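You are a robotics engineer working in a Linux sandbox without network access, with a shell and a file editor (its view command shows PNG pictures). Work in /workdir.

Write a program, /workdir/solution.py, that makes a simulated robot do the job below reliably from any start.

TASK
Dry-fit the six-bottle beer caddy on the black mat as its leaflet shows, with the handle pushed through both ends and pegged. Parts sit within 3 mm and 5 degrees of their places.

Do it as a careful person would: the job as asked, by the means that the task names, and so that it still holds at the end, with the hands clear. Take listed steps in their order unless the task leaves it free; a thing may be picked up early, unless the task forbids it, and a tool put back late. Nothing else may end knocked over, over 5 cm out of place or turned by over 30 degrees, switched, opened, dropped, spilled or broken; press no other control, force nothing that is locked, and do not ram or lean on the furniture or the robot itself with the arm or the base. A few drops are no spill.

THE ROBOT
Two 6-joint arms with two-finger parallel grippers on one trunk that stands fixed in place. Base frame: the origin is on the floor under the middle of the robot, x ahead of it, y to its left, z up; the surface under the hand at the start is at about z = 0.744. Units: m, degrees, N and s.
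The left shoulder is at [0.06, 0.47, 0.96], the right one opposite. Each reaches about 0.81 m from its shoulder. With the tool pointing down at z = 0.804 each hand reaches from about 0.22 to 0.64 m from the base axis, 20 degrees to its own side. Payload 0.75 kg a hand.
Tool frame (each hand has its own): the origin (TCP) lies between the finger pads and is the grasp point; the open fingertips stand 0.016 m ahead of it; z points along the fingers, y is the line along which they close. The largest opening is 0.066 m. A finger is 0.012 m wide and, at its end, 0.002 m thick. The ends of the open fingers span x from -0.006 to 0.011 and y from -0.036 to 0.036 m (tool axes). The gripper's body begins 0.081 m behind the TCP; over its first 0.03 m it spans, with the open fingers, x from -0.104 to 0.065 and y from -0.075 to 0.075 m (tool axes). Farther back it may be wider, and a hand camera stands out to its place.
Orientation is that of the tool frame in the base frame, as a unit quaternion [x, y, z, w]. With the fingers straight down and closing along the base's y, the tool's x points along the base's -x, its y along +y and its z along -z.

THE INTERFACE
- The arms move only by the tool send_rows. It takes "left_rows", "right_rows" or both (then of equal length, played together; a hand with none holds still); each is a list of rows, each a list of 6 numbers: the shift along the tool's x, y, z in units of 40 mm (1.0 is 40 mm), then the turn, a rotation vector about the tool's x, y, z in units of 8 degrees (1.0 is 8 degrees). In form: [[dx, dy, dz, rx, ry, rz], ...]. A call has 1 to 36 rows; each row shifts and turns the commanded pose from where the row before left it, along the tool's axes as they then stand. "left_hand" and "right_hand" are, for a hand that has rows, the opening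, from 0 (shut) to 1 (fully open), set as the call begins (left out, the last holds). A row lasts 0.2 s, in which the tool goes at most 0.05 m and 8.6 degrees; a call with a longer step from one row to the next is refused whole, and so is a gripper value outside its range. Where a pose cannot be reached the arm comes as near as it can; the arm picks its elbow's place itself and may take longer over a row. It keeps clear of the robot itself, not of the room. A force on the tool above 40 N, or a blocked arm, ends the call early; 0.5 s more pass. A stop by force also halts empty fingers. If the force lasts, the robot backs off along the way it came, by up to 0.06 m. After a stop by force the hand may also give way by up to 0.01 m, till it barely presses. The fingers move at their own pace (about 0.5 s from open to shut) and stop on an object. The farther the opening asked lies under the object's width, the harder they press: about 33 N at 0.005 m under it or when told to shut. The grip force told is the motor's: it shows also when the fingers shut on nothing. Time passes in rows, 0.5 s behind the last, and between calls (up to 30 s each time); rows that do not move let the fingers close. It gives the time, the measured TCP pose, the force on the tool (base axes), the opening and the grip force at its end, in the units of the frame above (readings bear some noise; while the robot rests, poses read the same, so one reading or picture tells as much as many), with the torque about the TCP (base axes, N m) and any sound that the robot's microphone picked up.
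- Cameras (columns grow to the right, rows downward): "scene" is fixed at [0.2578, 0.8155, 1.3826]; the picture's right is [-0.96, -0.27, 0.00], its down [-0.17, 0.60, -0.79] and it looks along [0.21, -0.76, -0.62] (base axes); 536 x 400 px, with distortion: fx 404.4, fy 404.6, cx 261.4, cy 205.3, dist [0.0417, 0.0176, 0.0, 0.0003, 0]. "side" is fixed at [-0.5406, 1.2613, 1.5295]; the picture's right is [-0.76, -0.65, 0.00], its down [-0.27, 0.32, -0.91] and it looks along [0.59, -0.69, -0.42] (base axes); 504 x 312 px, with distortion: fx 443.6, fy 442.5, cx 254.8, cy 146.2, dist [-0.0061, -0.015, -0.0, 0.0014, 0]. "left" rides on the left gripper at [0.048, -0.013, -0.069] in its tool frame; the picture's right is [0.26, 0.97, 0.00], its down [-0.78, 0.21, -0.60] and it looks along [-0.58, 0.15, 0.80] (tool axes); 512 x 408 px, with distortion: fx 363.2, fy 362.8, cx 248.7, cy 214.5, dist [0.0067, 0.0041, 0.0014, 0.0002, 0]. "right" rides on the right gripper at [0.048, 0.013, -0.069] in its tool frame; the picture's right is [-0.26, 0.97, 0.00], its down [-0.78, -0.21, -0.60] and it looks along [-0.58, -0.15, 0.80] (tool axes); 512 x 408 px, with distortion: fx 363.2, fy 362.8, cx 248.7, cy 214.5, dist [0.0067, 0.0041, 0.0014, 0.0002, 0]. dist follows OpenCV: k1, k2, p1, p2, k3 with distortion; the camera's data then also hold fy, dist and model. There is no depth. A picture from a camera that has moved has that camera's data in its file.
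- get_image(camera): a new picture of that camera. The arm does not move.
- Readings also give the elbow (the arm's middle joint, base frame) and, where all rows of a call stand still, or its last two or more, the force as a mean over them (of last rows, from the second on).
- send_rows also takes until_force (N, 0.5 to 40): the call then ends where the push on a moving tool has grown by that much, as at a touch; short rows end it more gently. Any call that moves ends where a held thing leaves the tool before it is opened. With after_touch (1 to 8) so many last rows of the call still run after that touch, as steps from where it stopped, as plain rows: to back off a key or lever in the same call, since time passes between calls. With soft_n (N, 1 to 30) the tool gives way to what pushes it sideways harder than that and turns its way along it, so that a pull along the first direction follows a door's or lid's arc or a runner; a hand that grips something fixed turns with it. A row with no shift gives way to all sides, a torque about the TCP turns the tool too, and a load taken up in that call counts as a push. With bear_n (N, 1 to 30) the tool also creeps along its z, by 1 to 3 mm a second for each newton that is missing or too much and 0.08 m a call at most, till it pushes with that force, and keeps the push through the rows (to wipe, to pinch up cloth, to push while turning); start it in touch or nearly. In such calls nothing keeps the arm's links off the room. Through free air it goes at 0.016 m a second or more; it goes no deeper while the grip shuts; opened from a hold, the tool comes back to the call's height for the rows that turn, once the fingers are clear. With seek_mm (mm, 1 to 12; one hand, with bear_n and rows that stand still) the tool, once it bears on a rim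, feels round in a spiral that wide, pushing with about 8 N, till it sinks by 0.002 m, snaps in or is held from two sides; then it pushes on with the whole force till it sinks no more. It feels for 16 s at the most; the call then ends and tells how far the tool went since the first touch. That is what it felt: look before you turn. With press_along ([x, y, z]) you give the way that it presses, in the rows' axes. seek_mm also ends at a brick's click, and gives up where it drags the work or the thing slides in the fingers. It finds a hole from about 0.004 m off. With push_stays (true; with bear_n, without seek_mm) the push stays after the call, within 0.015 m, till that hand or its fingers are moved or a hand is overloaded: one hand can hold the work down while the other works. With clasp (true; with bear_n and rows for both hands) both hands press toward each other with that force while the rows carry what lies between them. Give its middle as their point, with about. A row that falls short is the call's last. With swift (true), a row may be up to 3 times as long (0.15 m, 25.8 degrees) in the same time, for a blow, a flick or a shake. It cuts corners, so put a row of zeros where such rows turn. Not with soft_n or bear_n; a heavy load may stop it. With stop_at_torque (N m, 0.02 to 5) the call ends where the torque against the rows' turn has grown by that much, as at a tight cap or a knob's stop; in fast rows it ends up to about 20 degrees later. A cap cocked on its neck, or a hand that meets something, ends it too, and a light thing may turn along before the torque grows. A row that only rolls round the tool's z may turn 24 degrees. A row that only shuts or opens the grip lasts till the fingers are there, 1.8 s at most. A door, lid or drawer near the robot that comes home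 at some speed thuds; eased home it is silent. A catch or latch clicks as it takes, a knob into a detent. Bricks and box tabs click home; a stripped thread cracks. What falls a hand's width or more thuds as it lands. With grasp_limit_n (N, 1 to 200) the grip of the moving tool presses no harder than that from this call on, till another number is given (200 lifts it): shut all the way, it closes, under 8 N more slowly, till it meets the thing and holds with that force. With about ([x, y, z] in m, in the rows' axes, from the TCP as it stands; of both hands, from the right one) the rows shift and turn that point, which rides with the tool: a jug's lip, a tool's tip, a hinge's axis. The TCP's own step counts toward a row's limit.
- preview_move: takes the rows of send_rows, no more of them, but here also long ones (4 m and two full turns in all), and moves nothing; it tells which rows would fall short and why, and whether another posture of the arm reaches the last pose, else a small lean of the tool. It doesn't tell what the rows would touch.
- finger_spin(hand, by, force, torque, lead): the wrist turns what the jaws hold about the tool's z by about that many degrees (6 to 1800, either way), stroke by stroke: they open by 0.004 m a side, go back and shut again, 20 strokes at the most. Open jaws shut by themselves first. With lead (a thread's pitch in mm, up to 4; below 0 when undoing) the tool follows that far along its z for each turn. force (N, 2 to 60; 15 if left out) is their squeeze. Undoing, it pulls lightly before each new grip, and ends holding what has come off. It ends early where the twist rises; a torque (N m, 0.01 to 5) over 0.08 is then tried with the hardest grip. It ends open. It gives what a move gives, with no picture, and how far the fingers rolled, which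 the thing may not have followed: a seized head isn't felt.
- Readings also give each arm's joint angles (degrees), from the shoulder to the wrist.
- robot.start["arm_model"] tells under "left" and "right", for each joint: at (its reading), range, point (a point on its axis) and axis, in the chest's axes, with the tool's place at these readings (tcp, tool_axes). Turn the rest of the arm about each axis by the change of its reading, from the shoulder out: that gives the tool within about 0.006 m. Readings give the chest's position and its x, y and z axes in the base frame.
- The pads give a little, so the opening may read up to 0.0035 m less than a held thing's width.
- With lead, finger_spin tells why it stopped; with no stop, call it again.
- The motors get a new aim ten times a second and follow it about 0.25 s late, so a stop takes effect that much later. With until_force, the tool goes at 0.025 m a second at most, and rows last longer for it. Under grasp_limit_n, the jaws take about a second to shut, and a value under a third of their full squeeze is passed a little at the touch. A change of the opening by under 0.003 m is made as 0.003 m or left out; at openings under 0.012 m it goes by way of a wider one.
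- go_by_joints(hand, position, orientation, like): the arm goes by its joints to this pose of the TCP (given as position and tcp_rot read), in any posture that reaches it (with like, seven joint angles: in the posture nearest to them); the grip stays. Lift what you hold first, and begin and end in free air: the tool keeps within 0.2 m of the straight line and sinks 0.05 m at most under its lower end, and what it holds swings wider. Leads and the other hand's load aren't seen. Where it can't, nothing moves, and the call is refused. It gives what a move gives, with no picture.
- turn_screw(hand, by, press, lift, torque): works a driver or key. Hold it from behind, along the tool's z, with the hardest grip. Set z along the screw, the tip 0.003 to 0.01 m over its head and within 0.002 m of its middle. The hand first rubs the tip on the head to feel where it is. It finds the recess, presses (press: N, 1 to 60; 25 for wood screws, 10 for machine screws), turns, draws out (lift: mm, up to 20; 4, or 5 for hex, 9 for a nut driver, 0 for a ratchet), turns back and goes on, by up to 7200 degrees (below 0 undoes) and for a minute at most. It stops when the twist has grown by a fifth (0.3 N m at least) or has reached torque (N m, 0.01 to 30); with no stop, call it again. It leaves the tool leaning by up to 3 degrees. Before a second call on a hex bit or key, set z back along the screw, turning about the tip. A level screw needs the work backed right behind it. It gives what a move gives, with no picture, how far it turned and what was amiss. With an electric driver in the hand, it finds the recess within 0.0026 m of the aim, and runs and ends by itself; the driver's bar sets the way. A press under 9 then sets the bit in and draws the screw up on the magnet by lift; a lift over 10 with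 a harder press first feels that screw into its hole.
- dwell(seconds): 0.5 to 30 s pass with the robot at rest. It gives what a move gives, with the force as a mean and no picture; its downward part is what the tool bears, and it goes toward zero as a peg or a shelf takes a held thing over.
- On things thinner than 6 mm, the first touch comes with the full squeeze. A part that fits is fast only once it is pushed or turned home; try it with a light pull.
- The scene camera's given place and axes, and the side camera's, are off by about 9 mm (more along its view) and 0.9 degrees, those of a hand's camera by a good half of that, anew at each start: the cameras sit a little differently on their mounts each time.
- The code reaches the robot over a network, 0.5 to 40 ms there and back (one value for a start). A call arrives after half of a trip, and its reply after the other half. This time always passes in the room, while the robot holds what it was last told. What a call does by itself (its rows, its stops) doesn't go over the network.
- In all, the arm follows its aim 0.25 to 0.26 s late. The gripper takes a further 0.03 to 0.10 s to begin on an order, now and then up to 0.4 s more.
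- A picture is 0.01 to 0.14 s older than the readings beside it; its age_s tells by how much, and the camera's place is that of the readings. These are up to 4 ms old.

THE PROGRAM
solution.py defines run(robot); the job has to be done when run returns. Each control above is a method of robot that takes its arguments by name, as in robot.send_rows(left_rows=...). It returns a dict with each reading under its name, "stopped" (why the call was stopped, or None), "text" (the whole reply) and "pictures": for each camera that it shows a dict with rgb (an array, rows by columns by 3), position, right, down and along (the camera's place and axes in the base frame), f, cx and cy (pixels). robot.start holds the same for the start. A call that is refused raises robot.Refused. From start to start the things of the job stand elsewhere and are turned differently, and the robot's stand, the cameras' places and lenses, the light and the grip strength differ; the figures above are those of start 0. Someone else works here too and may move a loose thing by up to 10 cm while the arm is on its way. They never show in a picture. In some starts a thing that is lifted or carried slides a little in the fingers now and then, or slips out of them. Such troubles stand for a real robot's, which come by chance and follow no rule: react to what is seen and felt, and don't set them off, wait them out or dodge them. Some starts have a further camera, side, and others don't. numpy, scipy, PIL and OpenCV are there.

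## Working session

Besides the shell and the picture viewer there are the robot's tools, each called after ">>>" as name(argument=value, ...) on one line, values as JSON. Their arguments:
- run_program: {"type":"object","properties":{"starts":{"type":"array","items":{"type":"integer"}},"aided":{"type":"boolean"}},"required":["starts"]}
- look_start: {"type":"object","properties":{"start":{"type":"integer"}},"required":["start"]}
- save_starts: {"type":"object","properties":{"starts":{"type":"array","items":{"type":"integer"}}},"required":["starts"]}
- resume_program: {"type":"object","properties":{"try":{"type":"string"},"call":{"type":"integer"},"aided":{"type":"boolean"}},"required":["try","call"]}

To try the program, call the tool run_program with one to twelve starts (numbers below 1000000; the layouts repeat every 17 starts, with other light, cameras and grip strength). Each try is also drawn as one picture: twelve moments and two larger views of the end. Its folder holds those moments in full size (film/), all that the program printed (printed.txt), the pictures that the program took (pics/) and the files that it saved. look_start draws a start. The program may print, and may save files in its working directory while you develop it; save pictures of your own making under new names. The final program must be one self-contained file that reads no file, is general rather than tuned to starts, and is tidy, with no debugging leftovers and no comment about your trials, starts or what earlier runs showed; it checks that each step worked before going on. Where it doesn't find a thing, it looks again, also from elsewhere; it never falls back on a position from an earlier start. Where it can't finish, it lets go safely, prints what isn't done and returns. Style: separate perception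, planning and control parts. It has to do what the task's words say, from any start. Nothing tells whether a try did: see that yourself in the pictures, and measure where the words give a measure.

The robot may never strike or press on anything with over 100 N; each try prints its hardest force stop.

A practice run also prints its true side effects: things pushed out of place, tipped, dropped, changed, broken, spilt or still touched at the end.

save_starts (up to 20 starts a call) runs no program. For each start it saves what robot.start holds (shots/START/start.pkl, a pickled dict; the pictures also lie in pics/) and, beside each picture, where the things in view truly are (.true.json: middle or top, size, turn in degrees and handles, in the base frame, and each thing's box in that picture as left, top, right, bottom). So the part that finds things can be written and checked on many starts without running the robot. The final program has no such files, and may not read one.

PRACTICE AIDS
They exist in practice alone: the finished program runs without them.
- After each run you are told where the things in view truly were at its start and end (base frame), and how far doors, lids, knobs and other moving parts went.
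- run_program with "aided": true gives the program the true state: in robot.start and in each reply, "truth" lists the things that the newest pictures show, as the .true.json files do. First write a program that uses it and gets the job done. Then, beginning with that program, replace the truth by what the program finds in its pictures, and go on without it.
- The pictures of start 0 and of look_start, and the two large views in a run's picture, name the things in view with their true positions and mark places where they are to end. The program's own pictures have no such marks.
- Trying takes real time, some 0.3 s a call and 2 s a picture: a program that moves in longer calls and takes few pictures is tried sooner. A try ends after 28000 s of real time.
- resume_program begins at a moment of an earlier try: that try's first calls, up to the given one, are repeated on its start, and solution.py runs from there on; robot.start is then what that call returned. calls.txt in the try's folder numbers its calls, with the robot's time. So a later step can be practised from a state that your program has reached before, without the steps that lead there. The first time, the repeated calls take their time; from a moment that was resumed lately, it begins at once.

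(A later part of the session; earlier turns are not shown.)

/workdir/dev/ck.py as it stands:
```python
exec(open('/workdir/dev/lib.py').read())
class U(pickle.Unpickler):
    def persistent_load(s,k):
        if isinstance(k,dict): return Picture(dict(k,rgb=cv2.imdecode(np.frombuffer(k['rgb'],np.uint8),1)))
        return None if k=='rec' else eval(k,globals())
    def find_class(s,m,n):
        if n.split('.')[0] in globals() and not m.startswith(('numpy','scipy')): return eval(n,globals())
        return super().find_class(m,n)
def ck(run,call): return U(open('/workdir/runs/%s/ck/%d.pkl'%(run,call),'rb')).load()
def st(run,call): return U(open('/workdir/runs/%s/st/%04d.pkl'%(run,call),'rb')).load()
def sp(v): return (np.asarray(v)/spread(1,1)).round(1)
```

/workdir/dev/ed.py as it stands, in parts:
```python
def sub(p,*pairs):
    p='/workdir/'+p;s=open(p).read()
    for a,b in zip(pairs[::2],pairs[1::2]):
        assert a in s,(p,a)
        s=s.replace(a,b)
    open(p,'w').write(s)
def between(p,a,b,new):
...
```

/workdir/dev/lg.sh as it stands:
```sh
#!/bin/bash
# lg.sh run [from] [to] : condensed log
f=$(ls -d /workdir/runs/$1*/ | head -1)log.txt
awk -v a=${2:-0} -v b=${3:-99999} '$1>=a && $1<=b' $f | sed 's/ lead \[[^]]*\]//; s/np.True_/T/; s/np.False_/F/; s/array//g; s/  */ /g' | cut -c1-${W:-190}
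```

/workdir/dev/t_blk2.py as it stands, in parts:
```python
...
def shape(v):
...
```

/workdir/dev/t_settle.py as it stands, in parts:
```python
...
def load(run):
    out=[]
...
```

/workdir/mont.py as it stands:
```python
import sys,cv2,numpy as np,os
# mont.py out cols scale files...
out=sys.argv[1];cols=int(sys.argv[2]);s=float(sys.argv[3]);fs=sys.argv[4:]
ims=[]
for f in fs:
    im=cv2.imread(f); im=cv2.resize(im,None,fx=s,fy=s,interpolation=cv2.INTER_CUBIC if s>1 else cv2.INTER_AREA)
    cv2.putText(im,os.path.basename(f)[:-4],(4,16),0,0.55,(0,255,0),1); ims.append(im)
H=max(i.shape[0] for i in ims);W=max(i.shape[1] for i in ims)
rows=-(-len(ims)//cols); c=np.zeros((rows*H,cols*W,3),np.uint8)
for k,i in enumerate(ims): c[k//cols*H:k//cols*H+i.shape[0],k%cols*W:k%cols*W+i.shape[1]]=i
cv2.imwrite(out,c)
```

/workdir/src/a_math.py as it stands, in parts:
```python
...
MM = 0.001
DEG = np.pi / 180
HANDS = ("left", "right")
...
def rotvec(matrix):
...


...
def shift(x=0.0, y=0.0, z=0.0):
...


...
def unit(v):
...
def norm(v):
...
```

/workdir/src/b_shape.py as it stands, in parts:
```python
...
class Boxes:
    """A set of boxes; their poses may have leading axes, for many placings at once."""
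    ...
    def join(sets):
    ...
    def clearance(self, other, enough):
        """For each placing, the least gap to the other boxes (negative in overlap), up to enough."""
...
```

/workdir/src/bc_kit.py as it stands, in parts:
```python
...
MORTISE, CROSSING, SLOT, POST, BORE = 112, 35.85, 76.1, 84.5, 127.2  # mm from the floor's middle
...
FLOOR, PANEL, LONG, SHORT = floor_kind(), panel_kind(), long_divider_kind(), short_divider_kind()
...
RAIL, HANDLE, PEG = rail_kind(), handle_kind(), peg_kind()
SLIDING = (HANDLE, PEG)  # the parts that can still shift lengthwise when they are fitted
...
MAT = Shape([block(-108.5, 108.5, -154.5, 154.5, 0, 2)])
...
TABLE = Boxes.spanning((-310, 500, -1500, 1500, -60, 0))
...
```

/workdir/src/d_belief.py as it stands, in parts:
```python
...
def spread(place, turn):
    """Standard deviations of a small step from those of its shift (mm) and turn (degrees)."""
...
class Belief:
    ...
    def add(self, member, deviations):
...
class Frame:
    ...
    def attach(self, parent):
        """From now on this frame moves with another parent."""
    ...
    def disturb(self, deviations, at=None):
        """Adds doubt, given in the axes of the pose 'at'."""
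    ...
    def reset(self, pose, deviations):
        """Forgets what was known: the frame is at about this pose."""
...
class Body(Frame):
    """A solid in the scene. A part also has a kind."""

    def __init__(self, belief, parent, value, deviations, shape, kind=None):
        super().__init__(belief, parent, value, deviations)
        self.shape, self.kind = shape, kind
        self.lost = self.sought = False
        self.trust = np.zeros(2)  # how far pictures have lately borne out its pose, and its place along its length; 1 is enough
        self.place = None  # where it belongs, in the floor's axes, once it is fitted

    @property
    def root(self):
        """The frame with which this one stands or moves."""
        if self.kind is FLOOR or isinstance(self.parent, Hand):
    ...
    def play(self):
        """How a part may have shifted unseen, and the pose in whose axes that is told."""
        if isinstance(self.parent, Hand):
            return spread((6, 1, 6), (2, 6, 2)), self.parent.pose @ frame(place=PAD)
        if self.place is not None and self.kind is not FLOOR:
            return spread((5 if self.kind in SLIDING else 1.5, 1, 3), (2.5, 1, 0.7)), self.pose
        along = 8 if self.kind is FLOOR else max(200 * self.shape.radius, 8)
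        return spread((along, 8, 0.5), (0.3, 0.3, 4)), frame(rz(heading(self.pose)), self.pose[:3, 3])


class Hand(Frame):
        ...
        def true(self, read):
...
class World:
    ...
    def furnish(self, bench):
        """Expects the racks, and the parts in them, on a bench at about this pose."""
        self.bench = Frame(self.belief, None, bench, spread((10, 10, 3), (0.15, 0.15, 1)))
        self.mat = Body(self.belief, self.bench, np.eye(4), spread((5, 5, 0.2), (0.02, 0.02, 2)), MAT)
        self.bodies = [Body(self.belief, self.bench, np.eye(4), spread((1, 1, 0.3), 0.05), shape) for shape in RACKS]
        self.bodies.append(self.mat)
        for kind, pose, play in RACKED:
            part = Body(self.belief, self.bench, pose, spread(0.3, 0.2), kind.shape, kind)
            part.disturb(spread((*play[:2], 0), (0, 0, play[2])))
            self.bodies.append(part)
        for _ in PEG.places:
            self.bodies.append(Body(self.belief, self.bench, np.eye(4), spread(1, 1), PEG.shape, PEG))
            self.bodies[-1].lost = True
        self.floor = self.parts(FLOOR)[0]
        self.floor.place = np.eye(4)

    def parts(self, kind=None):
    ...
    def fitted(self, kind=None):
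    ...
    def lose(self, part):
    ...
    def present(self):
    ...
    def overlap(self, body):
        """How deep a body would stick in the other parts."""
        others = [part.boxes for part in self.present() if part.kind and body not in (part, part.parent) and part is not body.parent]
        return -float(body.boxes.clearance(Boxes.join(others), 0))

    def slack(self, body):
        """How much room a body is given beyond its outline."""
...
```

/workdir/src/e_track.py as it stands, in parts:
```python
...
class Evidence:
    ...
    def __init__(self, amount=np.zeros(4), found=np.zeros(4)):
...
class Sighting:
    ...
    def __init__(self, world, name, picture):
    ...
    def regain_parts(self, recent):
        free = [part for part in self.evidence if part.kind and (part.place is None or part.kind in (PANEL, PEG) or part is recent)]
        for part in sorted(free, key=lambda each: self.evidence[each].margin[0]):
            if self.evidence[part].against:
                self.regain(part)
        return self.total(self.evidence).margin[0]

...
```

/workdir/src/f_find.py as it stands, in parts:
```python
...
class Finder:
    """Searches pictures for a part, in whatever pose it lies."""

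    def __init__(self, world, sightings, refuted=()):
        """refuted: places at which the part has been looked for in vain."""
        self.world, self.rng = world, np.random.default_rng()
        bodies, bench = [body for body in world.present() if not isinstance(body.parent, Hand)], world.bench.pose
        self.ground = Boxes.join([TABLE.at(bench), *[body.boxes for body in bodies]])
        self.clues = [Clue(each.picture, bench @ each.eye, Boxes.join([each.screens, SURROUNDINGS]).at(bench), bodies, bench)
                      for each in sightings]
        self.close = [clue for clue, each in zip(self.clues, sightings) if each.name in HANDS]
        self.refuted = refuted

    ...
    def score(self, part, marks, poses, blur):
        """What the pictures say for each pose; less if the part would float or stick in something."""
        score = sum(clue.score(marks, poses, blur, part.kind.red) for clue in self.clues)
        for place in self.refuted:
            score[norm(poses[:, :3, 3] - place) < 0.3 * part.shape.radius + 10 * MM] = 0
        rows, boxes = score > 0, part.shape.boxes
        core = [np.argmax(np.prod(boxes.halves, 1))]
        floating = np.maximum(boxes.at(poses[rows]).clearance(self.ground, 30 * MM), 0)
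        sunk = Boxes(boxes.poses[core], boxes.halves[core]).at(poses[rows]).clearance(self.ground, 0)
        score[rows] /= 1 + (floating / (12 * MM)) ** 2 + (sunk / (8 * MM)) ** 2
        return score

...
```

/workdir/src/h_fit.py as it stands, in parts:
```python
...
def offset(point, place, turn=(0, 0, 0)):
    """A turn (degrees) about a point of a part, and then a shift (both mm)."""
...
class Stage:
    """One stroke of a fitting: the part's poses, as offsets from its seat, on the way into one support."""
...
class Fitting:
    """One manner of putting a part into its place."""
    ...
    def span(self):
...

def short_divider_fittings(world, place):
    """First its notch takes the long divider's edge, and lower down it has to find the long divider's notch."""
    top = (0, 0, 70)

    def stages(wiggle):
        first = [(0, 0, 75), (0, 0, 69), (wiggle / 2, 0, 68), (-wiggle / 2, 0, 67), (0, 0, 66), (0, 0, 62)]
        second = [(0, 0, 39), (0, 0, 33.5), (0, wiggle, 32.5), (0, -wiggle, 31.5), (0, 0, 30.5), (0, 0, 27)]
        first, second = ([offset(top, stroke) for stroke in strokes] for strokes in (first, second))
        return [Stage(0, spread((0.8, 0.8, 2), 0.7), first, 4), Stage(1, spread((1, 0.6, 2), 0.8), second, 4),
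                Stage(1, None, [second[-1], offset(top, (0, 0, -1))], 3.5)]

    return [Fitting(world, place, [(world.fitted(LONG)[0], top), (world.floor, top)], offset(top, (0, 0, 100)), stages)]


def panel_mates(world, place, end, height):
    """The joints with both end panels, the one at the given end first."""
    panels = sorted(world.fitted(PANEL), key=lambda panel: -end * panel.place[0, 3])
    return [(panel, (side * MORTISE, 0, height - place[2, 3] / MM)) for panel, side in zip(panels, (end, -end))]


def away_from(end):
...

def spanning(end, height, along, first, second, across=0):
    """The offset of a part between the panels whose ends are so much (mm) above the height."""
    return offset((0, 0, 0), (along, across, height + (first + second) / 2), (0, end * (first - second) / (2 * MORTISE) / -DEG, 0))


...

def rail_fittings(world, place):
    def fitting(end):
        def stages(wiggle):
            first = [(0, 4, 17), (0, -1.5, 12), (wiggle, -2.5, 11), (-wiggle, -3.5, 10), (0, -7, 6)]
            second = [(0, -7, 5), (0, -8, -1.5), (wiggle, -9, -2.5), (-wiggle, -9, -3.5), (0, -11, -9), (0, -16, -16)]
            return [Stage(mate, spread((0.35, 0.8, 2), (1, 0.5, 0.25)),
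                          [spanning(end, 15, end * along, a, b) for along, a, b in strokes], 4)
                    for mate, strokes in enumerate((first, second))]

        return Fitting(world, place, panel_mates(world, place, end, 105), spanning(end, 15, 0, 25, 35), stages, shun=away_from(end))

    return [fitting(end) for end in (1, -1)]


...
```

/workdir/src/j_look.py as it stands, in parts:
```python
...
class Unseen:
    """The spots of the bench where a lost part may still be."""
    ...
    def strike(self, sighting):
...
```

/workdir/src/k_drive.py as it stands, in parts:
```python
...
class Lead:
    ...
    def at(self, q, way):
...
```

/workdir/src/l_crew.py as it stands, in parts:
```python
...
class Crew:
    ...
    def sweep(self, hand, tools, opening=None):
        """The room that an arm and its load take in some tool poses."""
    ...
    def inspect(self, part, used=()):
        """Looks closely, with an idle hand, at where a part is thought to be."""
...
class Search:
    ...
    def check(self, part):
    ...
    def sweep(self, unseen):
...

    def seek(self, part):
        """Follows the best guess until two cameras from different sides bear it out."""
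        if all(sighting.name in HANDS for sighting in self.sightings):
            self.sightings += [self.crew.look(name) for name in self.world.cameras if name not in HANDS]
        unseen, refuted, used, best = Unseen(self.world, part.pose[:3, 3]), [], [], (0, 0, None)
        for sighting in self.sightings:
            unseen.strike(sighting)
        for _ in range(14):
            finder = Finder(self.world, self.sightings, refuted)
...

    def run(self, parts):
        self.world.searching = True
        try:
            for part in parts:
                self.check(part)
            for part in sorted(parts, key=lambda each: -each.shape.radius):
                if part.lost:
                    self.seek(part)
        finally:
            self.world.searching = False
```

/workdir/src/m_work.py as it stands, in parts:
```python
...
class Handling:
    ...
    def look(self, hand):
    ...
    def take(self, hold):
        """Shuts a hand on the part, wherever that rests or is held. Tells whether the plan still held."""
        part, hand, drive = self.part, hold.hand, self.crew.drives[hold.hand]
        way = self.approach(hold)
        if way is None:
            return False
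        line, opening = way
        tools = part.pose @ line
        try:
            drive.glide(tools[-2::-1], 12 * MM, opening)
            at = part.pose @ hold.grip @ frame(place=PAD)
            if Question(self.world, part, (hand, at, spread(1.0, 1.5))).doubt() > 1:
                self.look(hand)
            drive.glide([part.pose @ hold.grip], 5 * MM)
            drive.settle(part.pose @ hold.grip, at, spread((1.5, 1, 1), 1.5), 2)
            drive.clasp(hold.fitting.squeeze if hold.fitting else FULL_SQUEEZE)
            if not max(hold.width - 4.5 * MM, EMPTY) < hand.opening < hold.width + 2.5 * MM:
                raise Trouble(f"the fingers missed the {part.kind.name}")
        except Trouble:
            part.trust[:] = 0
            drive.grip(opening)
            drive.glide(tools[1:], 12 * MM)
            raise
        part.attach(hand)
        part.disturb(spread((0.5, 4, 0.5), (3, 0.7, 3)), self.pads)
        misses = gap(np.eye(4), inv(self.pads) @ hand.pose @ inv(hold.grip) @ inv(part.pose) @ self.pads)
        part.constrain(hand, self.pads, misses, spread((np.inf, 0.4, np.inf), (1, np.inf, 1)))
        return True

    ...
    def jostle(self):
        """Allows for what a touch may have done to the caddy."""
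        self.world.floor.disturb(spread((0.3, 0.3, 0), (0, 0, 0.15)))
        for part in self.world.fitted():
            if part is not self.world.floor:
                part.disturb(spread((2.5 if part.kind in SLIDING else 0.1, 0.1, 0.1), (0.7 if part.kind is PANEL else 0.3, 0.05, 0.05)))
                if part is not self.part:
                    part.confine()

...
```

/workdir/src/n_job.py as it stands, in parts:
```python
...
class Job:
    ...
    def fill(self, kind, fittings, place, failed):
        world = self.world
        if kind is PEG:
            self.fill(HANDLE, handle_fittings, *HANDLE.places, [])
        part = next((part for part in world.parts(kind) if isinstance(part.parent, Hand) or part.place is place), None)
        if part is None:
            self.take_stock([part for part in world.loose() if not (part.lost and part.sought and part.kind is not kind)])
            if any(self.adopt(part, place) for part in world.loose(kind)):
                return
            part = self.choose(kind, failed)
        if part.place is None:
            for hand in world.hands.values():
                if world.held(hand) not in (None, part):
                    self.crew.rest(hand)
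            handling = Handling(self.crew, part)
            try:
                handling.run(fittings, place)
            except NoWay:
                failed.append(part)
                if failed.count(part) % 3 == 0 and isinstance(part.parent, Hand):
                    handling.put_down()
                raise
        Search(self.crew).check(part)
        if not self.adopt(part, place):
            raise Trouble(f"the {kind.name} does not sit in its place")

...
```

```bash
cd /workdir && cat dev/trace.py dev/ex6.py
```

```text
# ---- development tracing (appended to solution.py for practice runs only)
import time,pickle,os,traceback,functools,sys
np.set_printoptions(precision=2,suppress=True,linewidth=200)
LOG=open('log.txt','w');T0=time.time();STATE={'depth':0,'pic':0}
def say(*a): print('%4d %5.0f '%(STATE['rec'].n if 'rec' in STATE else 0,time.time()-T0)+'  '*STATE['depth']+' '.join(map(str,a)),file=LOG,flush=True)
class Rec:
    def __init__(s,robot,n=0): s.robot=robot;s.start=robot.start;s.Refused=robot.Refused;s.n=n;s.wait=0;s.last=robot.start;STATE['rec']=s
    def __getattr__(s,n):
        if n.startswith('__'): raise AttributeError(n)
        def f(**k):
            t=time.time();r=getattr(s.robot,n)(**k);s.wait+=time.time()-t;s.n+=1
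            if n!='get_image':
                s.last=r
                odd=[l for l in r['text'].split('\n') if l.strip() and not l.startswith(('clock','left_','right_','chest')) and 'joints allow' not in l and 'stops so far' not in l]
                if odd or r['stopped']: say('TEXT',odd,r['stopped'])
            return r
        return f
    def __reduce__(s): return (int,())
def nm(b): return b.name if isinstance(b,Hand) else b.kind.name.replace(' ','_')+str(STATE['world'].parts(b.kind).index(b)) if getattr(b,'kind',None) else 'fix'
def sp(v): return (np.asarray(v)/spread(1,1)).round(1)
def wrap(cls,name,before=None,after=None):
    f=getattr(cls,name)
    @functools.wraps(f)
    def g(self,*a,**k):
        if before: say(name,before(self,*a,**k));STATE['depth']+=1
        try: r=f(self,*a,**k)
        except Trouble as e: say(name,'TROUBLE',e);raise
        finally:
            if before: STATE['depth']-=1
        if after:
            m=after(self,r,*a,**k)
            if m is not None: say(name+' ->',m)
        return r
    setattr(cls,name,g)
def overlay(S,label):
    W=S.world;st=S.stretches(W.present()+list(W.hands.values()));s=2
    im=cv2.resize(S.picture.rgb[...,::-1].astype(np.uint8),None,fx=s,fy=s,interpolation=cv2.INTER_CUBIC)
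    for i in range(len(st.pixel)):
        t=st.normal[i,::-1]*[1,-1]*st.length[i]*0.2
        a,b=[tuple(np.round((((st.pixel[i]+k*t)+0.5)*s-0.5)*16).astype(int)) for k in(1,-1)]
        cv2.line(im,a,b,(0,255,0),1,cv2.LINE_AA,4)
    cv2.putText(im,label,(4,30),0,1,(0,255,255),2);os.makedirs('ov',exist_ok=True);cv2.imwrite('ov/%s.jpg'%label,im)
def ev(S): return ' '.join('%s %d/%.2f%s'%(nm(b),e.amount[0],e.support[0],'!' if e.against else '') for b,e in S.evidence.items() if e.amount[0]>60 and b.kind)
def after_look(c,S,name,*a):
    overlay(S,'%04d_%s'%(STATE['rec'].n,name));W=c.world;held=[W.held(h) for h in W.hands.values() if W.held(h)]
    return name+' '+ev(S)+''.join(' | inhand %s'%inhand(p) for p in held)
def inhand(p):
    G=inv(p.value);return '%s'%sp(gap(STATE.get('grip',G)@frame(place=PAD),G@frame(place=PAD)))
def hdesc(h,pose):
    T=pose@h.grip;return '%s c%s tilt %.0f head %.0f q%s cost %.1f'%(h.hand.name,(apply(h.grip,PAD)/MM).round(0),np.arccos(-T[2,2])/DEG,np.arctan2(T[1,2],T[0,2])/DEG,(h.hand.linkage.joints(T)/DEG).round(0),h.cost)
def st_arm(d,pose=None):
    n=d.hand.name;r=STATE['rec'].last;e='' if pose is None else 'err %s %.1f'%(((d.hand.pose[:3,3]-pose[:3,3])/MM).round(1),norm(gap(pose,d.hand.pose)[3:])/DEG)
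    return '%s %s lead %s F %s w %.1f'%(n,e,((d.linkage.joints(d.aim)-d.hand.parent.read)/DEG),np.round(r[n+'_contact_force']),r[n+'_gripper_width']*1000)
wrap(Crew,'look',None,after_look)
wrap(Sighting,'regain',None,lambda S,r,b,*a:(overlay(S,'%04d_regain'%STATE['rec'].n),nm(b),r)[1:])
wrap(Drive,'travel',None,lambda d,r,space,c,*a:'%d corners q%s '%(len(c),(c[-1]/DEG).round(0))+st_arm(d,d.linkage.tool(c[-1])))
wrap(Drive,'glide',None,lambda d,r,poses,*a,**k:st_arm(d,poses[-1]))
wrap(Drive,'settle',lambda d,pose,at,tol,*a:sp(gap(np.eye(4),inv(at)@pose@inv(d.hand.pose)@at)),lambda d,r,pose,at,tol,*a:(sp(gap(np.eye(4),inv(at)@pose@inv(d.hand.pose)@at))))
wrap(Drive,'grip',None,lambda d,r,*a,**k:st_arm(d))
def _take(H,h): STATE['grip']=h.grip;return nm(H.part)+' '+hdesc(h,H.part.pose)
wrap(Handling,'take',_take,lambda H,r,h:r and inhand(H.part))
def _fit(H,h): STATE['grip']=h.twin@STATE.get('grip',h.grip);return nm(H.part)+' fitting %.1f '%h.fitting.cost+hdesc(h,h.fitting.outline()[-1]@h.twin)
wrap(Handling,'fit',_fit,lambda H,r,h:(sp(misfit(H.world,H.part,h.fitting.place)[0]),'floor',sp(gap(H.world.mat.pose@ON_MAT,H.world.floor.pose))))
wrap(Handling,'line_up',lambda H,f,s:'',lambda H,r,f,s:'doubt %.2f'%H.question(f,s).doubt())
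wrap(Handling,'stroke',lambda H,f,s:'',lambda H,r,f,s:r)
wrap(Handling,'remainder',None,lambda H,r,f,s:'%.1f of %.1f astray %.1f off %s'%(r[0]/MM,s.slack/MM,r[1]/MM,sp(gap(f.seat(s.mate)@s.path[-1],H.part.pose))))
wrap(Handling,'back_out',lambda H,f:'');wrap(Handling,'put_down',lambda H:'');wrap(Handling,'approach',None,lambda H,r,h:'REPLAN' if r is None else None)
def onb(T): b=inv(STATE['world'].bench.pose)@T;return '%s x%s z%s'%((b[:3,3]/MM+[552,-2,740]).round(0),b[:3,0].round(2),b[:3,2].round(2))
wrap(Search,'seek',lambda S,p:nm(p),lambda S,r,p:(p.lost,onb(p.pose)))
wrap(Search,'sweep',lambda S,u:'%.0f'%u.odds.sum())
wrap(Crew,'inspect',lambda C,p,*a:nm(p)+' trust %s'%p.trust,lambda C,r,p,*a:'trust %s'%p.trust)
wrap(Finder,'best',None,lambda F,r,p:'%s score %.0f wit %d %s'%(onb(r[0]),r[1],len(F.witnesses(p,r[0])[0]),[tuple(int(v[0]) for v in c.weigh(Marks(p.shape.edges,p.shape.soft,300),r[0][None],1.5,p.kind.red)) for c in F.clues]))
wrap(Job,'recover',lambda J:'');wrap(Job,'adopt',None,lambda J,r,p,pl:(nm(p),r,sp(misfit(J.world,p,pl)[0])) if norm(misfit(J.world,p,pl)[0][:3])<.1 else None)
def _slide(S,b): STATE['pre']=b.pose
_sl=Sighting.slide
def _slide(S,b):
    p=b.pose;_sl(S,b)
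    if not np.array_equal(p,b.pose): say('regain slide True',nm(b),sp(gap(p,b.pose)))
Sighting.slide=_slide
wrap(Planner,'plan',None,lambda P,r,f:[(h.hand.name,round(float(h.cost),1)) for h in r])
wrap(Handling,'drag',lambda H,h,t:h.name,lambda H,r,h,t:('floor',sp(gap(H.world.mat.pose@ON_MAT,H.world.floor.pose))))
def _send(d,r,aims,*a,**k):
    p=d.world.held(d.hand)
    with open('joints.pkl','ab') as f: pickle.dump((STATE['rec'].n,d.hand.name,np.array([d.linkage.joints(x) for x in aims]),d.hand.parent.read,d.lead.way,d.lead.terms(d.hand.parent.read,d.lead.way),STATE['rec'].last['clock'],STATE['rec'].last[d.hand.name+'_contact_force'],sys._getframe(2).f_locals.get('free')),f)
wrap(Drive,'send',None,_send)
wrap(Lookout,'best',None,lambda L,r,*a,**k:'%s promise %.2f'%(L.hand.name,r[1]))
def dump(obj,path,keep=None):
    os.makedirs(os.path.dirname(path),exist_ok=True)
    known={id(Hand.Joints):'Hand.Joints'}
    for k,v in list(globals().items()):
        if isinstance(v,(Kind,Shape)) and k.isupper() or isinstance(v,type) and v.__module__==Kind.__module__: known[id(v)]=k
        if isinstance(v,Kind) and k.isupper():
            known[id(v.shape)]=k+'.shape'
            for i,p in enumerate(v.places): known[id(p)]='%s.places[%d]'%(k,i)
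    for i,v in enumerate(RACKS): known[id(v)]='RACKS[%d]'%i
    class P(pickle.Pickler):
        def persistent_id(s,o):
            if isinstance(o,Rec): return 'rec'
            if id(o) in known: return known[id(o)]
            if isinstance(o,Sighting): return 'None'
            if isinstance(o,Picture):
                t=o.told;rgb=o.rgb if o is keep else 0*o.rgb
                return dict(rgb=cv2.imencode('.png',rgb.astype(np.uint8))[1].tobytes(),f=o.given[0,0],fy=o.given[0,1],cx=o.given[1,0],cy=o.given[1,1],dist=o.dist,right=t[:3,0],down=t[:3,1],along=t[:3,2],position=t[:3,3])
    P(open(path,'wb')).dump(obj)
def checkpoint(obj,label):
    n=STATE['rec'].n;say('CHECKPOINT',label,n);dump(obj,'ck/%d.pkl'%n)
_look=Crew.look
def _look2(C,name,recent=None):
    STATE['recent']=recent;return _look(C,name,recent)
Crew.look=_look2
_abs=Sighting.absorb
def _abs2(S):
    if 'world' in STATE: dump((S.world,S.name,S.picture,STATE.get('recent')),'st/%04d.pkl'%STATE['rec'].n,S.picture)
    return _abs(S)
Sighting.absorb=_abs2
def unpersist(k):
    if isinstance(k,dict): return Picture(dict(k,rgb=cv2.imdecode(np.frombuffer(k['rgb'],np.uint8),1)))
    return STATE.get('rec') if k=='rec' else eval(k,globals())
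def restore(path):
    class U(pickle.Unpickler):
        def persistent_load(s,k): return unpersist(k)
    return U(open(path,'rb')).load()
def run(robot):
    cfg=eval(open('/workdir/dev/cfg').read());R=Rec(robot,cfg.get('call',0))
    try:
        if cfg.get('run'):
            J,first=restore('/workdir/runs/%s/ck/%d.pkl'%(cfg['run'],cfg['call']));J.sightings=[]
        else: J,first=Job(R),0
        STATE['world']=J.world;steps=J.steps();persist=Job.persist
        def traced(J,*step):
            k=next((k for k,s in enumerate(steps) if s is not None and len(s)==len(step) and all(a is b or a==b if not isinstance(a,np.ndarray) else a is b for a,b in zip(s[:4],step))),None)
            if k is not None: checkpoint((J,k),'%d %s'%(k,step[1].name if len(step)>1 else step[0].__name__))
            return persist(J,*step)
        Job.persist=traced;Job.steps=lambda J:steps[first:cfg.get('until',99)]
        J.run()
        for p in J.world.fitted(): say('END',nm(p),sp(gap(p.place,p.value) if p.kind is not FLOOR else gap(J.world.mat.pose@ON_MAT,p.pose)),'trust %s'%p.trust)
    except Exception: traceback.print_exc()
    print('calls',R.n,'wait %.0f total %.0f'%(R.wait,time.time()-T0))
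```

```bash
cd /workdir && cp -r src src_bak_ctx11 && cat > /tmp/e1.py <<'EOF'
exec(open('/workdir/dev/ed.py').read())
# 1 short divider
between('src/h_fit.py','def short_divider_fittings','def panel_mates','''def short_divider_fittings(world, place):
    """The notches pass each other until both bottoms meet. There it takes hold of the long divider and sets it upright."""
    crossing = (0, 0, 35)

    def stages(wiggle):
        first = [(0, 0, 75), (0, 0, 69), (wiggle / 2, 0, 68), (-wiggle / 2, 0, 67), (0, 0, 66), (0, 0, 62)]
        second = [(0, 0, 39), (0, 0, 34), (wiggle / 2, wiggle / 2, 33), (-wiggle / 2, -wiggle / 2, 32), (0, 0, 31), (0, 0, 28.5)]
        first, second = ([offset(crossing, stroke) for stroke in strokes] for strokes in (first, second))
        return [Stage(0, spread((0.8, 0.8, 2), 0.7), first, 4), Stage(0, spread((0.7, 0.7, 2), 0.8), second, 3.5),
                Stage(1, None, [second[-1], second[-1], offset(crossing, (0, 0, -1))], 3.5)]

    mates = [(world.fitted(LONG)[0], crossing), (world.floor, crossing)]
    return [Fitting(world, place, mates, offset(crossing, (0, 0, 100)), stages)]


''')
sub('src/d_belief.py','(2.5, 1, 0.7)), self.pose','(7 if self.kind is LONG else 2.5, 1, 0.7)), self.pose')
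sub('src/e_track.py','part.kind in (PANEL, PEG) or part is recent','part.kind in (PANEL, LONG, PEG) or part is recent')
sub('src/m_work.py','''        for part in self.world.fitted():
            if part is not self.world.floor:
                part.disturb(spread((2.5 if part.kind in SLIDING else 0.1, 0.1, 0.1), (0.7 if part.kind is PANEL else 0.3, 0.05, 0.05)))
''','''        leans = {PANEL: 0.7, LONG: 0.3 if self.world.fitted(SHORT) else 2}
        for part in self.world.fitted():
            if part is not self.world.floor:
                part.disturb(spread((2.5 if part.kind in SLIDING else 0.1, 0.1, 0.1), (leans.get(part.kind, 0.3), 0.05, 0.05)))
''')
# 3 slats
between('src/h_fit.py','def spanning','def rail_fittings','''def spanning(end, height, along, first, second):
    """The offset of a part between the panels whose two ends are each so much (mm) aside and above the height."""
    (aside, above), (yaw, pitch) = np.add(first, second) / 2, end * np.subtract(first, second) / (2 * MORTISE) / DEG
    return offset((0, 0, 0), (end * along, aside, height + above), (0, -pitch, yaw))


def slat_fittings(world, place):
    """One tenon is lowered beside its post and laid against it, and the shoulder leans that panel outward as far as the other
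    end needs room to do the same. The posts lead the tenons into the slots. Where the hand cannot follow, the slat slides down."""
    lift, outward = 118 - place[2, 3] / MM, np.array([np.sign(place[1, 3]), 1])

    def fitting(end, drop):
        def stages(wiggle):
            spare = made.span() / MM - 2 * MORTISE
            ahead, back, beside, against = 0.5 + wiggle - spare, -1 - spare, -2.5, 1 + wiggle
            clear = min(-5, ahead)
            strokes = [(clear, (beside, 5), (beside, 14)), (clear, (beside, -8), (beside, 7)), (clear, (against, -9), (beside, 7)),
                       (ahead, (against, -9), (beside, 6)), (ahead, (against, -9), (beside, -7)),
                       (ahead, (against, -9), (against, -8)), (back, (against, -11), (against, -10)),
                       (back, (against, -22), (against, -20)), (back, (wiggle / 2, -27), (wiggle / 2, -25))]
            path = [spanning(end, lift, along, outward * first, outward * second) for along, first, second in strokes]
            seated = shift(x=-end * spare / 2 * MM, z=(drop - 1) * MM)
            lowering = [Stage(0, None, [path[-1], seated], 4)] if drop < lift - 26 else []
            return [Stage(0, spread((0.8, 1, 2), (1, 0.5, 0.35)), path, 6), *lowering]

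        entry = spanning(end, lift, 0, (0, 25), (0, 30))
        made = Fitting(world, place, panel_mates(world, place, end, 100), entry, stages, drop / 15, away_from(end))
        return made

    return [fitting(end, drop) for end in (1, -1) for drop in (*range(0, int(lift) - 30, 22), lift - 26)]


''')
sub('src/h_fit.py','[spanning(end, 15, end * along, a, b) for along, a, b in strokes]','[spanning(end, 15, along, (0, a), (0, b)) for along, a, b in strokes]',
'''        return Fitting(world, place, panel_mates(world, place, end, 105), spanning(end, 15, 0, 25, 35), stages, shun=away_from(end))
''','''        entry = spanning(end, 15, 0, (0, 25), (0, 35))
        return Fitting(world, place, panel_mates(world, place, end, 105), entry, stages, shun=away_from(end))
''')
# 4 mat
sub('src/d_belief.py','Body(self.belief, self.bench, np.eye(4), spread((5, 5, 0.2), (0.02, 0.02, 2)), MAT)','Body(self.belief, self.bench, shift(x=0.7 * MM), spread((0.7, 0.7, 0.2), (0.02, 0.02, 0.2)), MAT)')
# 2 search
sub('src/d_belief.py','''    """A solid in the scene. A part also has a kind."""

''','''    """A solid in the scene. A part also has a kind."""

    rest = None  # its pose on the bench when it was last taken up

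''','''        """How deep a body would stick in the other parts."""
        others = [part.boxes for part in self.present() if part.kind and body not in (part, part.parent) and part is not body.parent]
        return -float(body.boxes.clearance(Boxes.join(others), 0))
''','''        """How deep a body would stick in the other things."""
        others = [each.boxes for each in self.present() if body not in (each, each.parent) and each is not body.parent]
        return -float(body.boxes.clearance(Boxes.join([TABLE.at(self.bench.pose), *others]), 0))
''')
sub('src/m_work.py','''        part.attach(hand)
        part.disturb(spread((0.5, 4''','''        if part.parent is self.world.bench:
            part.rest = part.value
        part.attach(hand)
        part.disturb(spread((0.5, 4''')
between('src/l_crew.py','    def seek(self, part):','    def run(self, parts):','''    def confirm(self, part, pose, trust):
        """Supposes that a lost part is at a pose, and tells whether close looks bear that out."""
        part.reset(pose, spread(1.5, 3 if part.kind is PEG else 1))
        part.lost, part.trust[:] = False, (trust, 0)
        try:
            self.check(part)
        except NoWay:
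            self.world.lose(part)
        if self.world.overlap(part) > 5 * MM + self.world.slack(part):
            self.world.lose(part)
        return not part.lost

    def hunt(self, part):
        """Follows the best guess until two cameras from different sides bear it out. Tells whether the part is found."""
        if all(sighting.name in HANDS for sighting in self.sightings):
            self.sightings += [self.crew.look(name) for name in self.world.cameras if name not in HANDS]
        near, small = part.pose[:3, 3], part.kind is PEG
        unseen, struck, refuted, used, best = Unseen(self.world, near), 0, [], [], (0, 0, None)
        for _ in range(14):
            for sighting in self.sightings[struck:]:
                unseen.strike(sighting)
            finder, struck = Finder(self.world, self.sightings, refuted, None if small else near), len(self.sightings)
            pose, score = finder.best(part)
            witnesses, deniers = finder.witnesses(part, pose)
            sights = unit(np.reshape(witnesses, (-1, 3)) - pose[:3, 3])
            if norm(pose[:3, 3] - part.pose[:3, 3]) > 0.03:
                used = []
            if deniers < 2 and np.min(sights @ sights.T, initial=1) < np.cos(15 * DEG):
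                if self.confirm(part, pose, small):
                    return True
            elif deniers < 2 and score > 20 and len(used) < 3:
                best = max(best, (len(witnesses), score, pose), key=lambda guess: guess[:2])
                part.reset(pose, spread(3, 3))
                with suppress(NoWay):
                    self.sightings.append(self.crew.inspect(part, used + witnesses))
                    used.append(self.world.cameras[self.sightings[-1].name].pose[:3, 3])
                    continue
            refuted += [pose[:3, 3]] if score > 20 else []
            self.sightings.append(self.sweep(unseen))
        return best[0] > 0 and self.confirm(part, best[2], small)

    def seek(self, part):
        """A part that has slipped has most likely fallen back to where it was taken from."""
        last, rest, part.rest = part.pose, part.rest, None
        if rest is None or not self.confirm(part, self.world.bench.pose @ rest, 0):
            part.reset(last, spread(3, 3))
            if not self.hunt(part):
                part.reset(last, spread(3, 3))
        part.sought = part.lost

''')
sub('src/f_find.py','''    def __init__(self, world, sightings, refuted=()):
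        """refuted: places at which the part has been looked for in vain."""''','''    def __init__(self, world, sightings, refuted=(), near=None):
        """refuted: places at which the part has been looked for in vain; near: a place from which it will not have gone far."""''',
'self.refuted = refuted','self.refuted, self.near = refuted, near',
'''        rows, boxes = score > 0, part.shape.boxes
''','''        if self.near is not None:
            score /= 1 + (norm((poses[:, :3, 3] - self.near)[:, :2]) / 0.3) ** 2
        rows, boxes = score > 0, part.shape.boxes
''')
sub('src/n_job.py','''                failed.append(part)
''','''                failed.append(part)
                part.trust[:] = 0
''')
EOF
python3 /tmp/e1.py && python3 build.py dev/trace.py dev/ex6.py && cat dev/t_peg.py && cat dev/lib.py && sed -n '/^class Unseen/,/^class Lookout/p' src/j_look.py && cat > dev/t_ov.py <<'EOF'
exec(open('/workdir/dev/ck.py').read())
import glob
for run in sys.argv[1:]:
    cs=sorted(int(os.path.basename(f)[:-4]) for f in glob.glob('/workdir/runs/%s/ck/*.pkl'%run))
    W=ck(run,cs[1])[0].world
    print(run,[(p.kind.name[:6],round(W.overlap(p)/MM,1)) for p in W.parts() if not p.lost])
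EOF
python3 dev/t_ov.py 029_start102 029_start111 029_start113 029_start115 024_start52
```

```text
3424 lines
exec(open('/workdir/dev/ck.py').read())
import time
run,call=sys.argv[1],int(sys.argv[2]);W=ck(run,call)[0].world
for k,place in enumerate(PEG.places):
  for part in W.loose(PEG):
    P=Planner(W,part);P.fittings=peg_fittings(W,place);b=inv(W.bench.pose)@part.pose
    print('place',k,'peg at',(b[:3,3]/MM).round(0),'z',b[:3,2].round(2))
    for h in W.hands.values():
        f,l=P.first_holds(h),P.last_holds(h)
        print('  ',h.name,'firsts',len(f),'%.1f'%min([x.cost for x in f.values()],default=np.inf),sorted({int(round(apply(x.grip,PAD)[2]/MM)) for x in f.values()}),'lasts',len(l),'%.1f'%min([x.cost for x in l.values()],default=np.inf),sorted({int(round(apply(x.grip,PAD)[2]/MM)) for x in l.values()}))
    t=time.time()
    try: print('  plan',[(h.hand.name,round(h.cost,1),int(round(apply(h.grip,PAD)[2]/MM))) for h in P.plan(P.fittings)],'%.1fs'%(time.time()-t))
    except NoWay as e: print('  NoWay')
import time,sys,json,glob,pickle,os
for f in sorted(glob.glob('/workdir/src/*.py')): exec(compile(open(f).read(),f,'exec'))
np.set_printoptions(precision=3,suppress=True,linewidth=170)
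def loaddata(f):
    f=f[:-4] if f.endswith('.png') else f
    d=json.load(open(f+'.json'));d['rgb']=cv2.imread(f+'.png')[...,::-1].copy();return d
def draw(pic,st,wt=None,s=1):
    im=cv2.resize(pic.rgb[...,::-1].astype(np.uint8),None,fx=s,fy=s,interpolation=cv2.INTER_CUBIC)
    for i in range(len(st.pixel)):
        t=st.normal[i,::-1]*[1,-1]*st.length[i]*0.3;c=(0,255,0) if wt is None or wt[i]>0.3 else (255,0,255)
        a,b=[tuple(np.round((((st.pixel[i]+k*t)+0.5)*s-0.5)*16).astype(int)) for k in(1,-1)]
        cv2.line(im,a,b,c,1,cv2.LINE_AA,4)
    return im
def wire(im,pic,cam,boxes,col=(0,255,255),s=1):
    C=np.array(np.meshgrid([-1,1],[-1,1],[-1,1],indexing='ij')).reshape(3,-1).T
    for T,h in zip(boxes.poses,boxes.halves):
        P=apply(T,C*h)
        for i in range(8):
            for b in (1,2,4):
                if i&b: continue
                L=local(cam,np.linspace(P[i],P[i|b],30));L=L[(L[:,2]>0.02)&(np.abs(L[:,:2]).max(1)<1.2*L[:,2])]
                if len(L)>1: cv2.polylines(im,[np.round((pic.project(L)+.5)*s*16-8).astype(np.int32)],False,col,1,cv2.LINE_AA,4)
    return im
def sheet(ims,cols,out):
    H=max(i.shape[0] for i in ims);W=max(i.shape[1] for i in ims);c=np.zeros((-(-len(ims)//cols)*H,cols*W,3),np.uint8)
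    for k,i in enumerate(ims): c[k//cols*H:k//cols*H+i.shape[0],k%cols*W:k%cols*W+i.shape[1]]=i
    cv2.imwrite(out,c)
def over(S,s=1,label=''):
    W=S.world;st=S.stretches(W.present()+list(W.hands.values()));im=draw(S.picture,st,None,s)
    cv2.putText(im,label,(4,20),0,.6,(0,255,255),2);return im
class Unseen:
    """The spots of the bench where a lost part may still be."""

    def __init__(self, world, last):
        self.world = world
        x, y = grid(np.arange(-0.3, 0.17, 0.03), np.arange(-0.43, 0.6, 0.03))
        above = apply(world.bench.pose, np.c_[x, y, np.full(len(x), 0.4)])
        self.things = Boxes.join([TABLE.at(world.bench.pose), *[body.boxes for body in world.present()]])
        drops = np.array([min(self.things.entry(point, point[None] - 0.5 * EZ)[0], 0.8) for point in above])
        self.points = above - np.outer(0.5 * drops - 10 * MM, EZ)
        self.odds = 1 + 8 * np.exp(-0.5 * (norm((self.points - last)[:, :2]) / 0.1) ** 2)

    def shown(self, picture, eye, hand, q):
        """Which spots a hand's camera has in plain sight."""
        points = local(eye, self.points)
        screens = Boxes.join([self.things, *[FINGERS[side].boxes.at(hand.linkage.tool(q) @ shift(y=side * FULL_OPEN / 2)) for side in FINGERS]])
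        near = picture.inside(picture.project(points), 15) & (points[:, 2] > 0.05) & (norm(points) < 0.55)
        near[near] = np.isinf(screens.entry(eye[:3, 3], self.points[near]))
        return near

    def strike(self, sighting):
        if sighting.name in HANDS:
            eye, hand = self.world.bench.pose @ sighting.eye, self.world.hands[sighting.name]
            q = hand.linkage.joints(eye @ inv(sighting.camera.value))
            self.odds[self.shown(sighting.picture, eye, hand, q)] *= 0.15
029_start102 [('floor', 0.3), ('end pa', 6.6), ('end pa', 0.2), ('long d', -0.0), ('short ', -0.0), ('short ', -0.0), ('red sl', -0.0), ('red sl', -0.0), ('pale s', -0.0), ('pale s', -0.0), ('pale s', 2.0), ('pale s', -0.0), ('top ra', 0.2), ('top ra', 0.2), ('handle', 0.4), ('peg', 2.8), ('peg', -0.0)]
029_start111 [('floor', 0.3), ('end pa', 0.3), ('end pa', -0.0), ('long d', -0.0), ('short ', -0.0), ('short ', -0.0), ('red sl', 1.6), ('red sl', -0.0), ('pale s', 0.0), ('pale s', -0.0), ('pale s', -0.0), ('pale s', 0.0), ('top ra', 0.1), ('top ra', 0.1), ('handle', 0.2), ('peg', 0.1), ('peg', 1.5)]
029_start113 [('floor', -0.0), ('end pa', 0.0), ('end pa', -0.0), ('long d', -0.0), ('short ', 0.1), ('short ', -0.0), ('red sl', 0.2), ('red sl', -0.0), ('pale s', -0.0), ('pale s', -0.0), ('pale s', 0.0), ('pale s', 0.2), ('top ra', -0.0), ('top ra', -0.0), ('handle', 0.3), ('peg', -0.0), ('peg', 0.2)]
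029_start115 [('floor', 0.2), ('end pa', -0.0), ('end pa', -0.0), ('long d', -0.0), ('short ', -0.0), ('short ', -0.0), ('red sl', -0.0), ('red sl', 0.4), ('pale s', -0.0), ('pale s', 0.1), ('pale s', 0.2), ('pale s', -0.0), ('top ra', -0.0), ('top ra', 0.2), ('handle', 0.2), ('peg', -0.0), ('peg', 23.6)]
024_start52 [('floor', -0.0), ('end pa', -0.0), ('end pa', -0.0), ('long d', -0.0), ('short ', -0.0), ('short ', -0.0), ('red sl', -0.0), ('red sl', -0.0), ('pale s', 0.3), ('pale s', -0.0), ('pale s', -0.0), ('pale s', -0.0), ('top ra', -0.0), ('top ra', -0.0), ('handle', -0.0), ('peg', -0.0), ('peg', 0.1)]
```

```bash
cd /workdir && sed -n '/^class Shape/,/^def /p' src/b_shape.py && cat > /tmp/t.py <<'EOF'
exec(open('/workdir/dev/ck.py').read())
cs=sorted(int(os.path.basename(f)[:-4]) for f in glob.glob('/workdir/runs/029_start102/ck/*.pkl'))
print(cs)
for c in cs[1:4]:
    W=ck('029_start102',c)[0].world
    p=W.parts(PANEL)[0];print((p.value[:3,3]/MM).round(1),p.trust,[(round(float(p.boxes.clearance(b.boxes,0))/MM,1)) for b in W.present()])
EOF
python3 /tmp/t.py; W=200 dev/lg.sh 029_start102 0 30 | head -50
```

```text
class Shape:
    """A solid made of prisms, with the edges that a camera may see of it."""

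    def __init__(self, prisms, marks=(), rounded=False, boxes=None):
        self.prisms = prisms
        self.boxes = boxes or Boxes.join([Boxes.around(p) for p in prisms])
        edges = np.vstack([p.edges() for p in prisms])
        self.low, self.high = edges[:, :2].min((0, 1)), edges[:, :2].max((0, 1))
        self.middle, self.radius = (self.low + self.high) / 2, norm(self.high - self.low) / 2
        if len(prisms) > 1:
            edges = edges[self.creased(edges)]
        self.edges = np.vstack([edges, *marks])
        bend = np.sum(self.edges[:, 2] * self.edges[:, 3], 1)
        self.soft = (bend > (0.6 if rounded else 0.85)) & (np.arange(len(bend)) < len(edges))
        self.plainness = 0.7 if rounded else 1.0  # how much of its outline a picture can be expected to show

    def creased(self, edges):
        """Tells true edges from the seams between prisms."""
        across = np.cross(unit(edges[:, 1] - edges[:, 0]), edges[:, 2])
        angle = (np.arange(72) + 0.5)[:, None, None] * 5 * DEG
        ring = edges[:, :2].mean(1) + 2e-5 * (np.cos(angle) * edges[:, 2] + np.sin(angle) * across)
        filled = np.sum(self.distance(ring.reshape(-1, 3)).reshape(72, -1) < 0, 0)
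        return (filled != 36) & (filled != 72)

    def distance(self, points):
        return np.min([p.distance(points) for p in self.prisms], 0)

    def entry(self, eye, points):
        ray = points - eye
        ray = np.where(np.abs(ray) < 1e-12, 1e-12, ray)
        t0, t1 = (self.low - eye) / ray, (self.high - eye) / ray
        near = np.maximum(np.minimum(t0, t1).max(1), 0) <= np.minimum(np.maximum(t0, t1).min(1), 1)
        out = np.full(len(points), np.inf)
        if near.any():
            out[near] = np.min([p.entry(eye, points[near]) for p in self.prisms], 0)
        return out


def mirrored(half):
[0, 23, 75, 121, 157, 184]
[ -47.8 -334.9   21.3] [3. 3.] [0.0, 0.0, -6.6, 0.0, 0.0, -12.0, 0.0, 0.0, 0.0, 0.0, 0.0, 0.0, 0.0, 0.0, 0.0, 0.0, 0.0, 0.0, 0.0, 0.0, 0.0]
[ -47.9 -334.8   21.4] [3. 3.] [0.0, 0.0, -6.6, 0.0, 0.0, -12.0, 0.0, 0.0, 0.0, 0.0, 0.0, 0.0, 0.0, 0.0, 0.0, 0.0, 0.0, 0.0, 0.0, 0.0, 0.0]
[112.2   0.7   0. ] [3. 3.] [0.0, 0.0, 0.0, 0.0, -0.3, -12.0, 0.0, 0.0, 0.0, 0.0, 0.0, 0.0, 0.0, 0.0, 0.0, 0.0, 0.0, 0.0, 0.0, 0.0, 0.0]
 0 10 CHECKPOINT 0 survey 0
 0 10 regain -> ('end_panel0', True)
 0 10 regain -> ('pale_slat2', False)
 0 10 inspect end_panel0 trust [0.5 0.5]
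 0 11 best -> right promise 0.70
 2 13 travel -> 2 corners q[ 48. 10. 104. -29. 68. 127.] right err [-1.6 -0.5 -0.2] 0.4 F [10. 10. -1.] w 66.0
 3 15 look -> right end_panel0 1697/0.56 end_panel1 1251/0.64 long_divider0 672/0.66 short_divider1 474/0.89
 3 15 inspect -> trust [3. 3.]
 3 15 inspect red_slat0 trust [3. 0.95]
 3 15 best -> left promise 0.89
 5 17 travel -> 2 corners q[17. 41. 77. 41. 79. 56.] left err [2. 3.4 0.2] 0.5 F [-9. 3. 4.] w 66.0
 6 19 look -> left floor0 462/0.69 red_slat0 1505/0.72 red_slat1 1347/0.74 pale_slat0 791/0.67 pale_slat1 235/0.70 top_rail0 238/0.65
 6 19 inspect -> trust [3. 2.66]
 6 19 inspect pale_slat3 trust [3. 0.]
 6 19 best -> left promise 1.26
 7 20 travel -> 2 corners q[ -5. 24. 100. 40. 75. 39.] left err [-2.7 0.5 -0.2] 0.4 F [13. 2. -4.] w 66.0
 8 21 look -> left red_slat1 118/0.76 pale_slat0 861/0.76 pale_slat1 1182/0.72 pale_slat3 818/0.86
 8 21 inspect -> trust [3. 1.92]
 8 21 inspect handle0 trust [0. 0.]
 8 22 best -> right promise 1.54
 9 24 travel -> 2 corners q[ 65. 36. 78. -17. 71. -72.] right err [-0.9 0.4 -0.3] 0.3 F [ -7. -15. -0.] w 66.0
 10 26 look -> right top_rail0 594/0.57 top_rail1 879/0.67 handle0 736/0.59
 10 26 inspect -> trust [3. 2.53]
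 10 26 seek pale_slat2
 10 38 best -> [316. -35. 775.] x[0.01 1. 0.04] z[-0.99 0. 0.15] score 434 wit 1 [(-3, 20), (-5, 22), (-6, 60), (0, 0), (0, 0), (0, 0), (0, 0), (395, 1119)]
 10 38 inspect pale_slat2 trust [0. 0.]
 10 40 best -> right promise 0.74
 11 42 travel -> 2 corners q[ 65. 54. 45. -6. 105. 20.] right err [-0.3 0.3 -1.9] 0.4 F [ -6. -13. 1.] w 66.0
 12 43 look -> right floor0 483/0.65 long_divider0 159/0.59 top_rail0 806/0.59 top_rail1 1606/0.63 handle0 618/0.54
 12 43 inspect -> trust [0. 0.]
 12 55 best -> [317. -36. 778.] x[0.01 1. 0.04] z[-0.99 0. 0.14] score 283 wit 1 [(-5, 37), (-7, 31), (-10, 67), (0, 0), (0, 0), (0, 0), (0, 0), (391, 1091), (-184, 1222)]
 12 55 inspect pale_slat2 trust [0. 0.]
 12 56 best -> right promise 0.71
 13 59 travel -> 3 corners q[ 52. 46. 59. -1. 88. -97.] right err [-1.2 -0.7 -5.5] 0.7 F [16. 20. -2.] w 66.0
 14 60 look -> right top_rail0 343/0.80 top_rail1 995/0.66 handle0 630/0.60
 14 60 inspect -> trust [0. 0.]
 14 75 best -> [416. 438. 753.] x[-1. 0.06 0. ] z[-0. 0.01 -1. ] score 242 wit 1 [(18, 66), (4, 22), (0, 0), (31, 46), (0, 0), (0, 0), (174, 669), (0, 0), (0, 0), (0, 0)]
 14 75 inspect pale_slat2 trust [0. 0.]
 14 76 best -> left promise 0.95
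 15 78 travel -> 2 corners q[ 22. 11. 111. -1. 61. 67.] left err [ 0.5 -2.7 2.1] 0.2 F [12. -5. -2.] w 66.0
 16 79 look -> left pale_slat0 106/0.52 pale_slat1 485/0.73 pale_slat3 1319/0.76
 16 79 inspect -> trust [0. 0.]
 16 90 best -> [415. 437. 753.] x[-1. 0.06 0.01] z[-0.01 0.02 -1. ] score 567 wit 2 [(15, 65), (3, 20), (0, 0), (29, 41), (0, 0), (0, 0), (163, 677), (0, 0), (0, 0), (0, 0), (311, 917)]
 16 90 inspect pale_slat2 trust [1. 0.]
 16 91 best -> left promise 0.75
 17 93 look -> left pale_slat0 106/0.54 pale_slat1 473/0.67 pale_slat2 1173/0.71 pale_slat3 1317/0.68
 17 93 inspect -> trust [3. 3.]
 17 93 seek -> (False, '[414. 438. 752.] x[-1. 0.07 -0. ] z[ 0. 0.02 -1. ]')
 17 93 seek peg0
 17 101 best -> [589. 174. 770.] x[ 0.93 -0.36 -0.02] z[ 0.01 -0.01 1. ] score 94 wit 1 [(0, 1), (0, 12), (0, 0), (75, 117), (0, 0), (0, 0), (0, 0), (0, 0), (0, 0), (0, 0), (0, 0), (0, 0)]
```

```bash
cd /workdir && ls runs/029_start102 shots | head -60; python3 - <<'EOF'
import json,glob
for f in glob.glob('/workdir/shots/17/pics/*scene.true.json'):
    for t in json.load(open(f)) if isinstance(json.load(open(f)),list) else json.load(open(f))['things']:
        if 'panel' in str(t): print(t)
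EOF
cat > /tmp/t.py <<'EOF'
exec(open('/workdir/dev/ck.py').read())
for c in (0,23):
    W=ck('029_start102',c)[0].world
    for p in W.parts(PANEL): print((p.value[:3,3]/MM).round(1),rotvec(p.value)/DEG, (p.pose[:3,3]/MM).round(1))
EOF
python3 /tmp/t.py; python3 mont.py v/a.jpg 2 0.8 runs/029_start102/ov/0000_regain.jpg runs/029_start102/ov/0003_right.jpg
```

```text
runs/029_start102:
calls.txt
ck
film
film.png
joints.pkl
log.txt
ov
pics
printed.txt
solution.py
st

shots:
0
1
10
11
12
13
14
15
16
17
18
19
2
20
21
22
23
24
25
26
27
28
29
3
30
31
32
33
4
43
45
48
5
6
7
8
9
{'name': 'end panel', 'centre': [0.505, -0.332, 0.874], 'size': [0.19, 0.012, 0.256], 'yaw': 0.0, 'tilt': 0, 'foot_top_z': [0.746, 1.002], 'box': [312, 59, 354, 123]}
{'name': 'end panel', 'centre': [0.505, -0.396, 0.874], 'size': [0.19, 0.012, 0.256], 'yaw': 0.0, 'tilt': 0, 'foot_top_z': [0.746, 1.002], 'box': [322, 50, 367, 100]}
[ -45.7 -333.    22.3] [ 0.138 -0.134 -0.629] [ 519.  -330.2  759.8]
[ -47.4 -393.8   22. ] [ 0.002 -0.004  0.01 ] [ 518.2 -391.   759.5]
[ -47.8 -334.9   21.3] [-0.29   0.641 -3.174] [ 507.3 -335.4  761.6]
[ -46.4 -394.3   21.5] [ 0.002  0.015 -0.149] [ 509.  -394.9  761.9]
```

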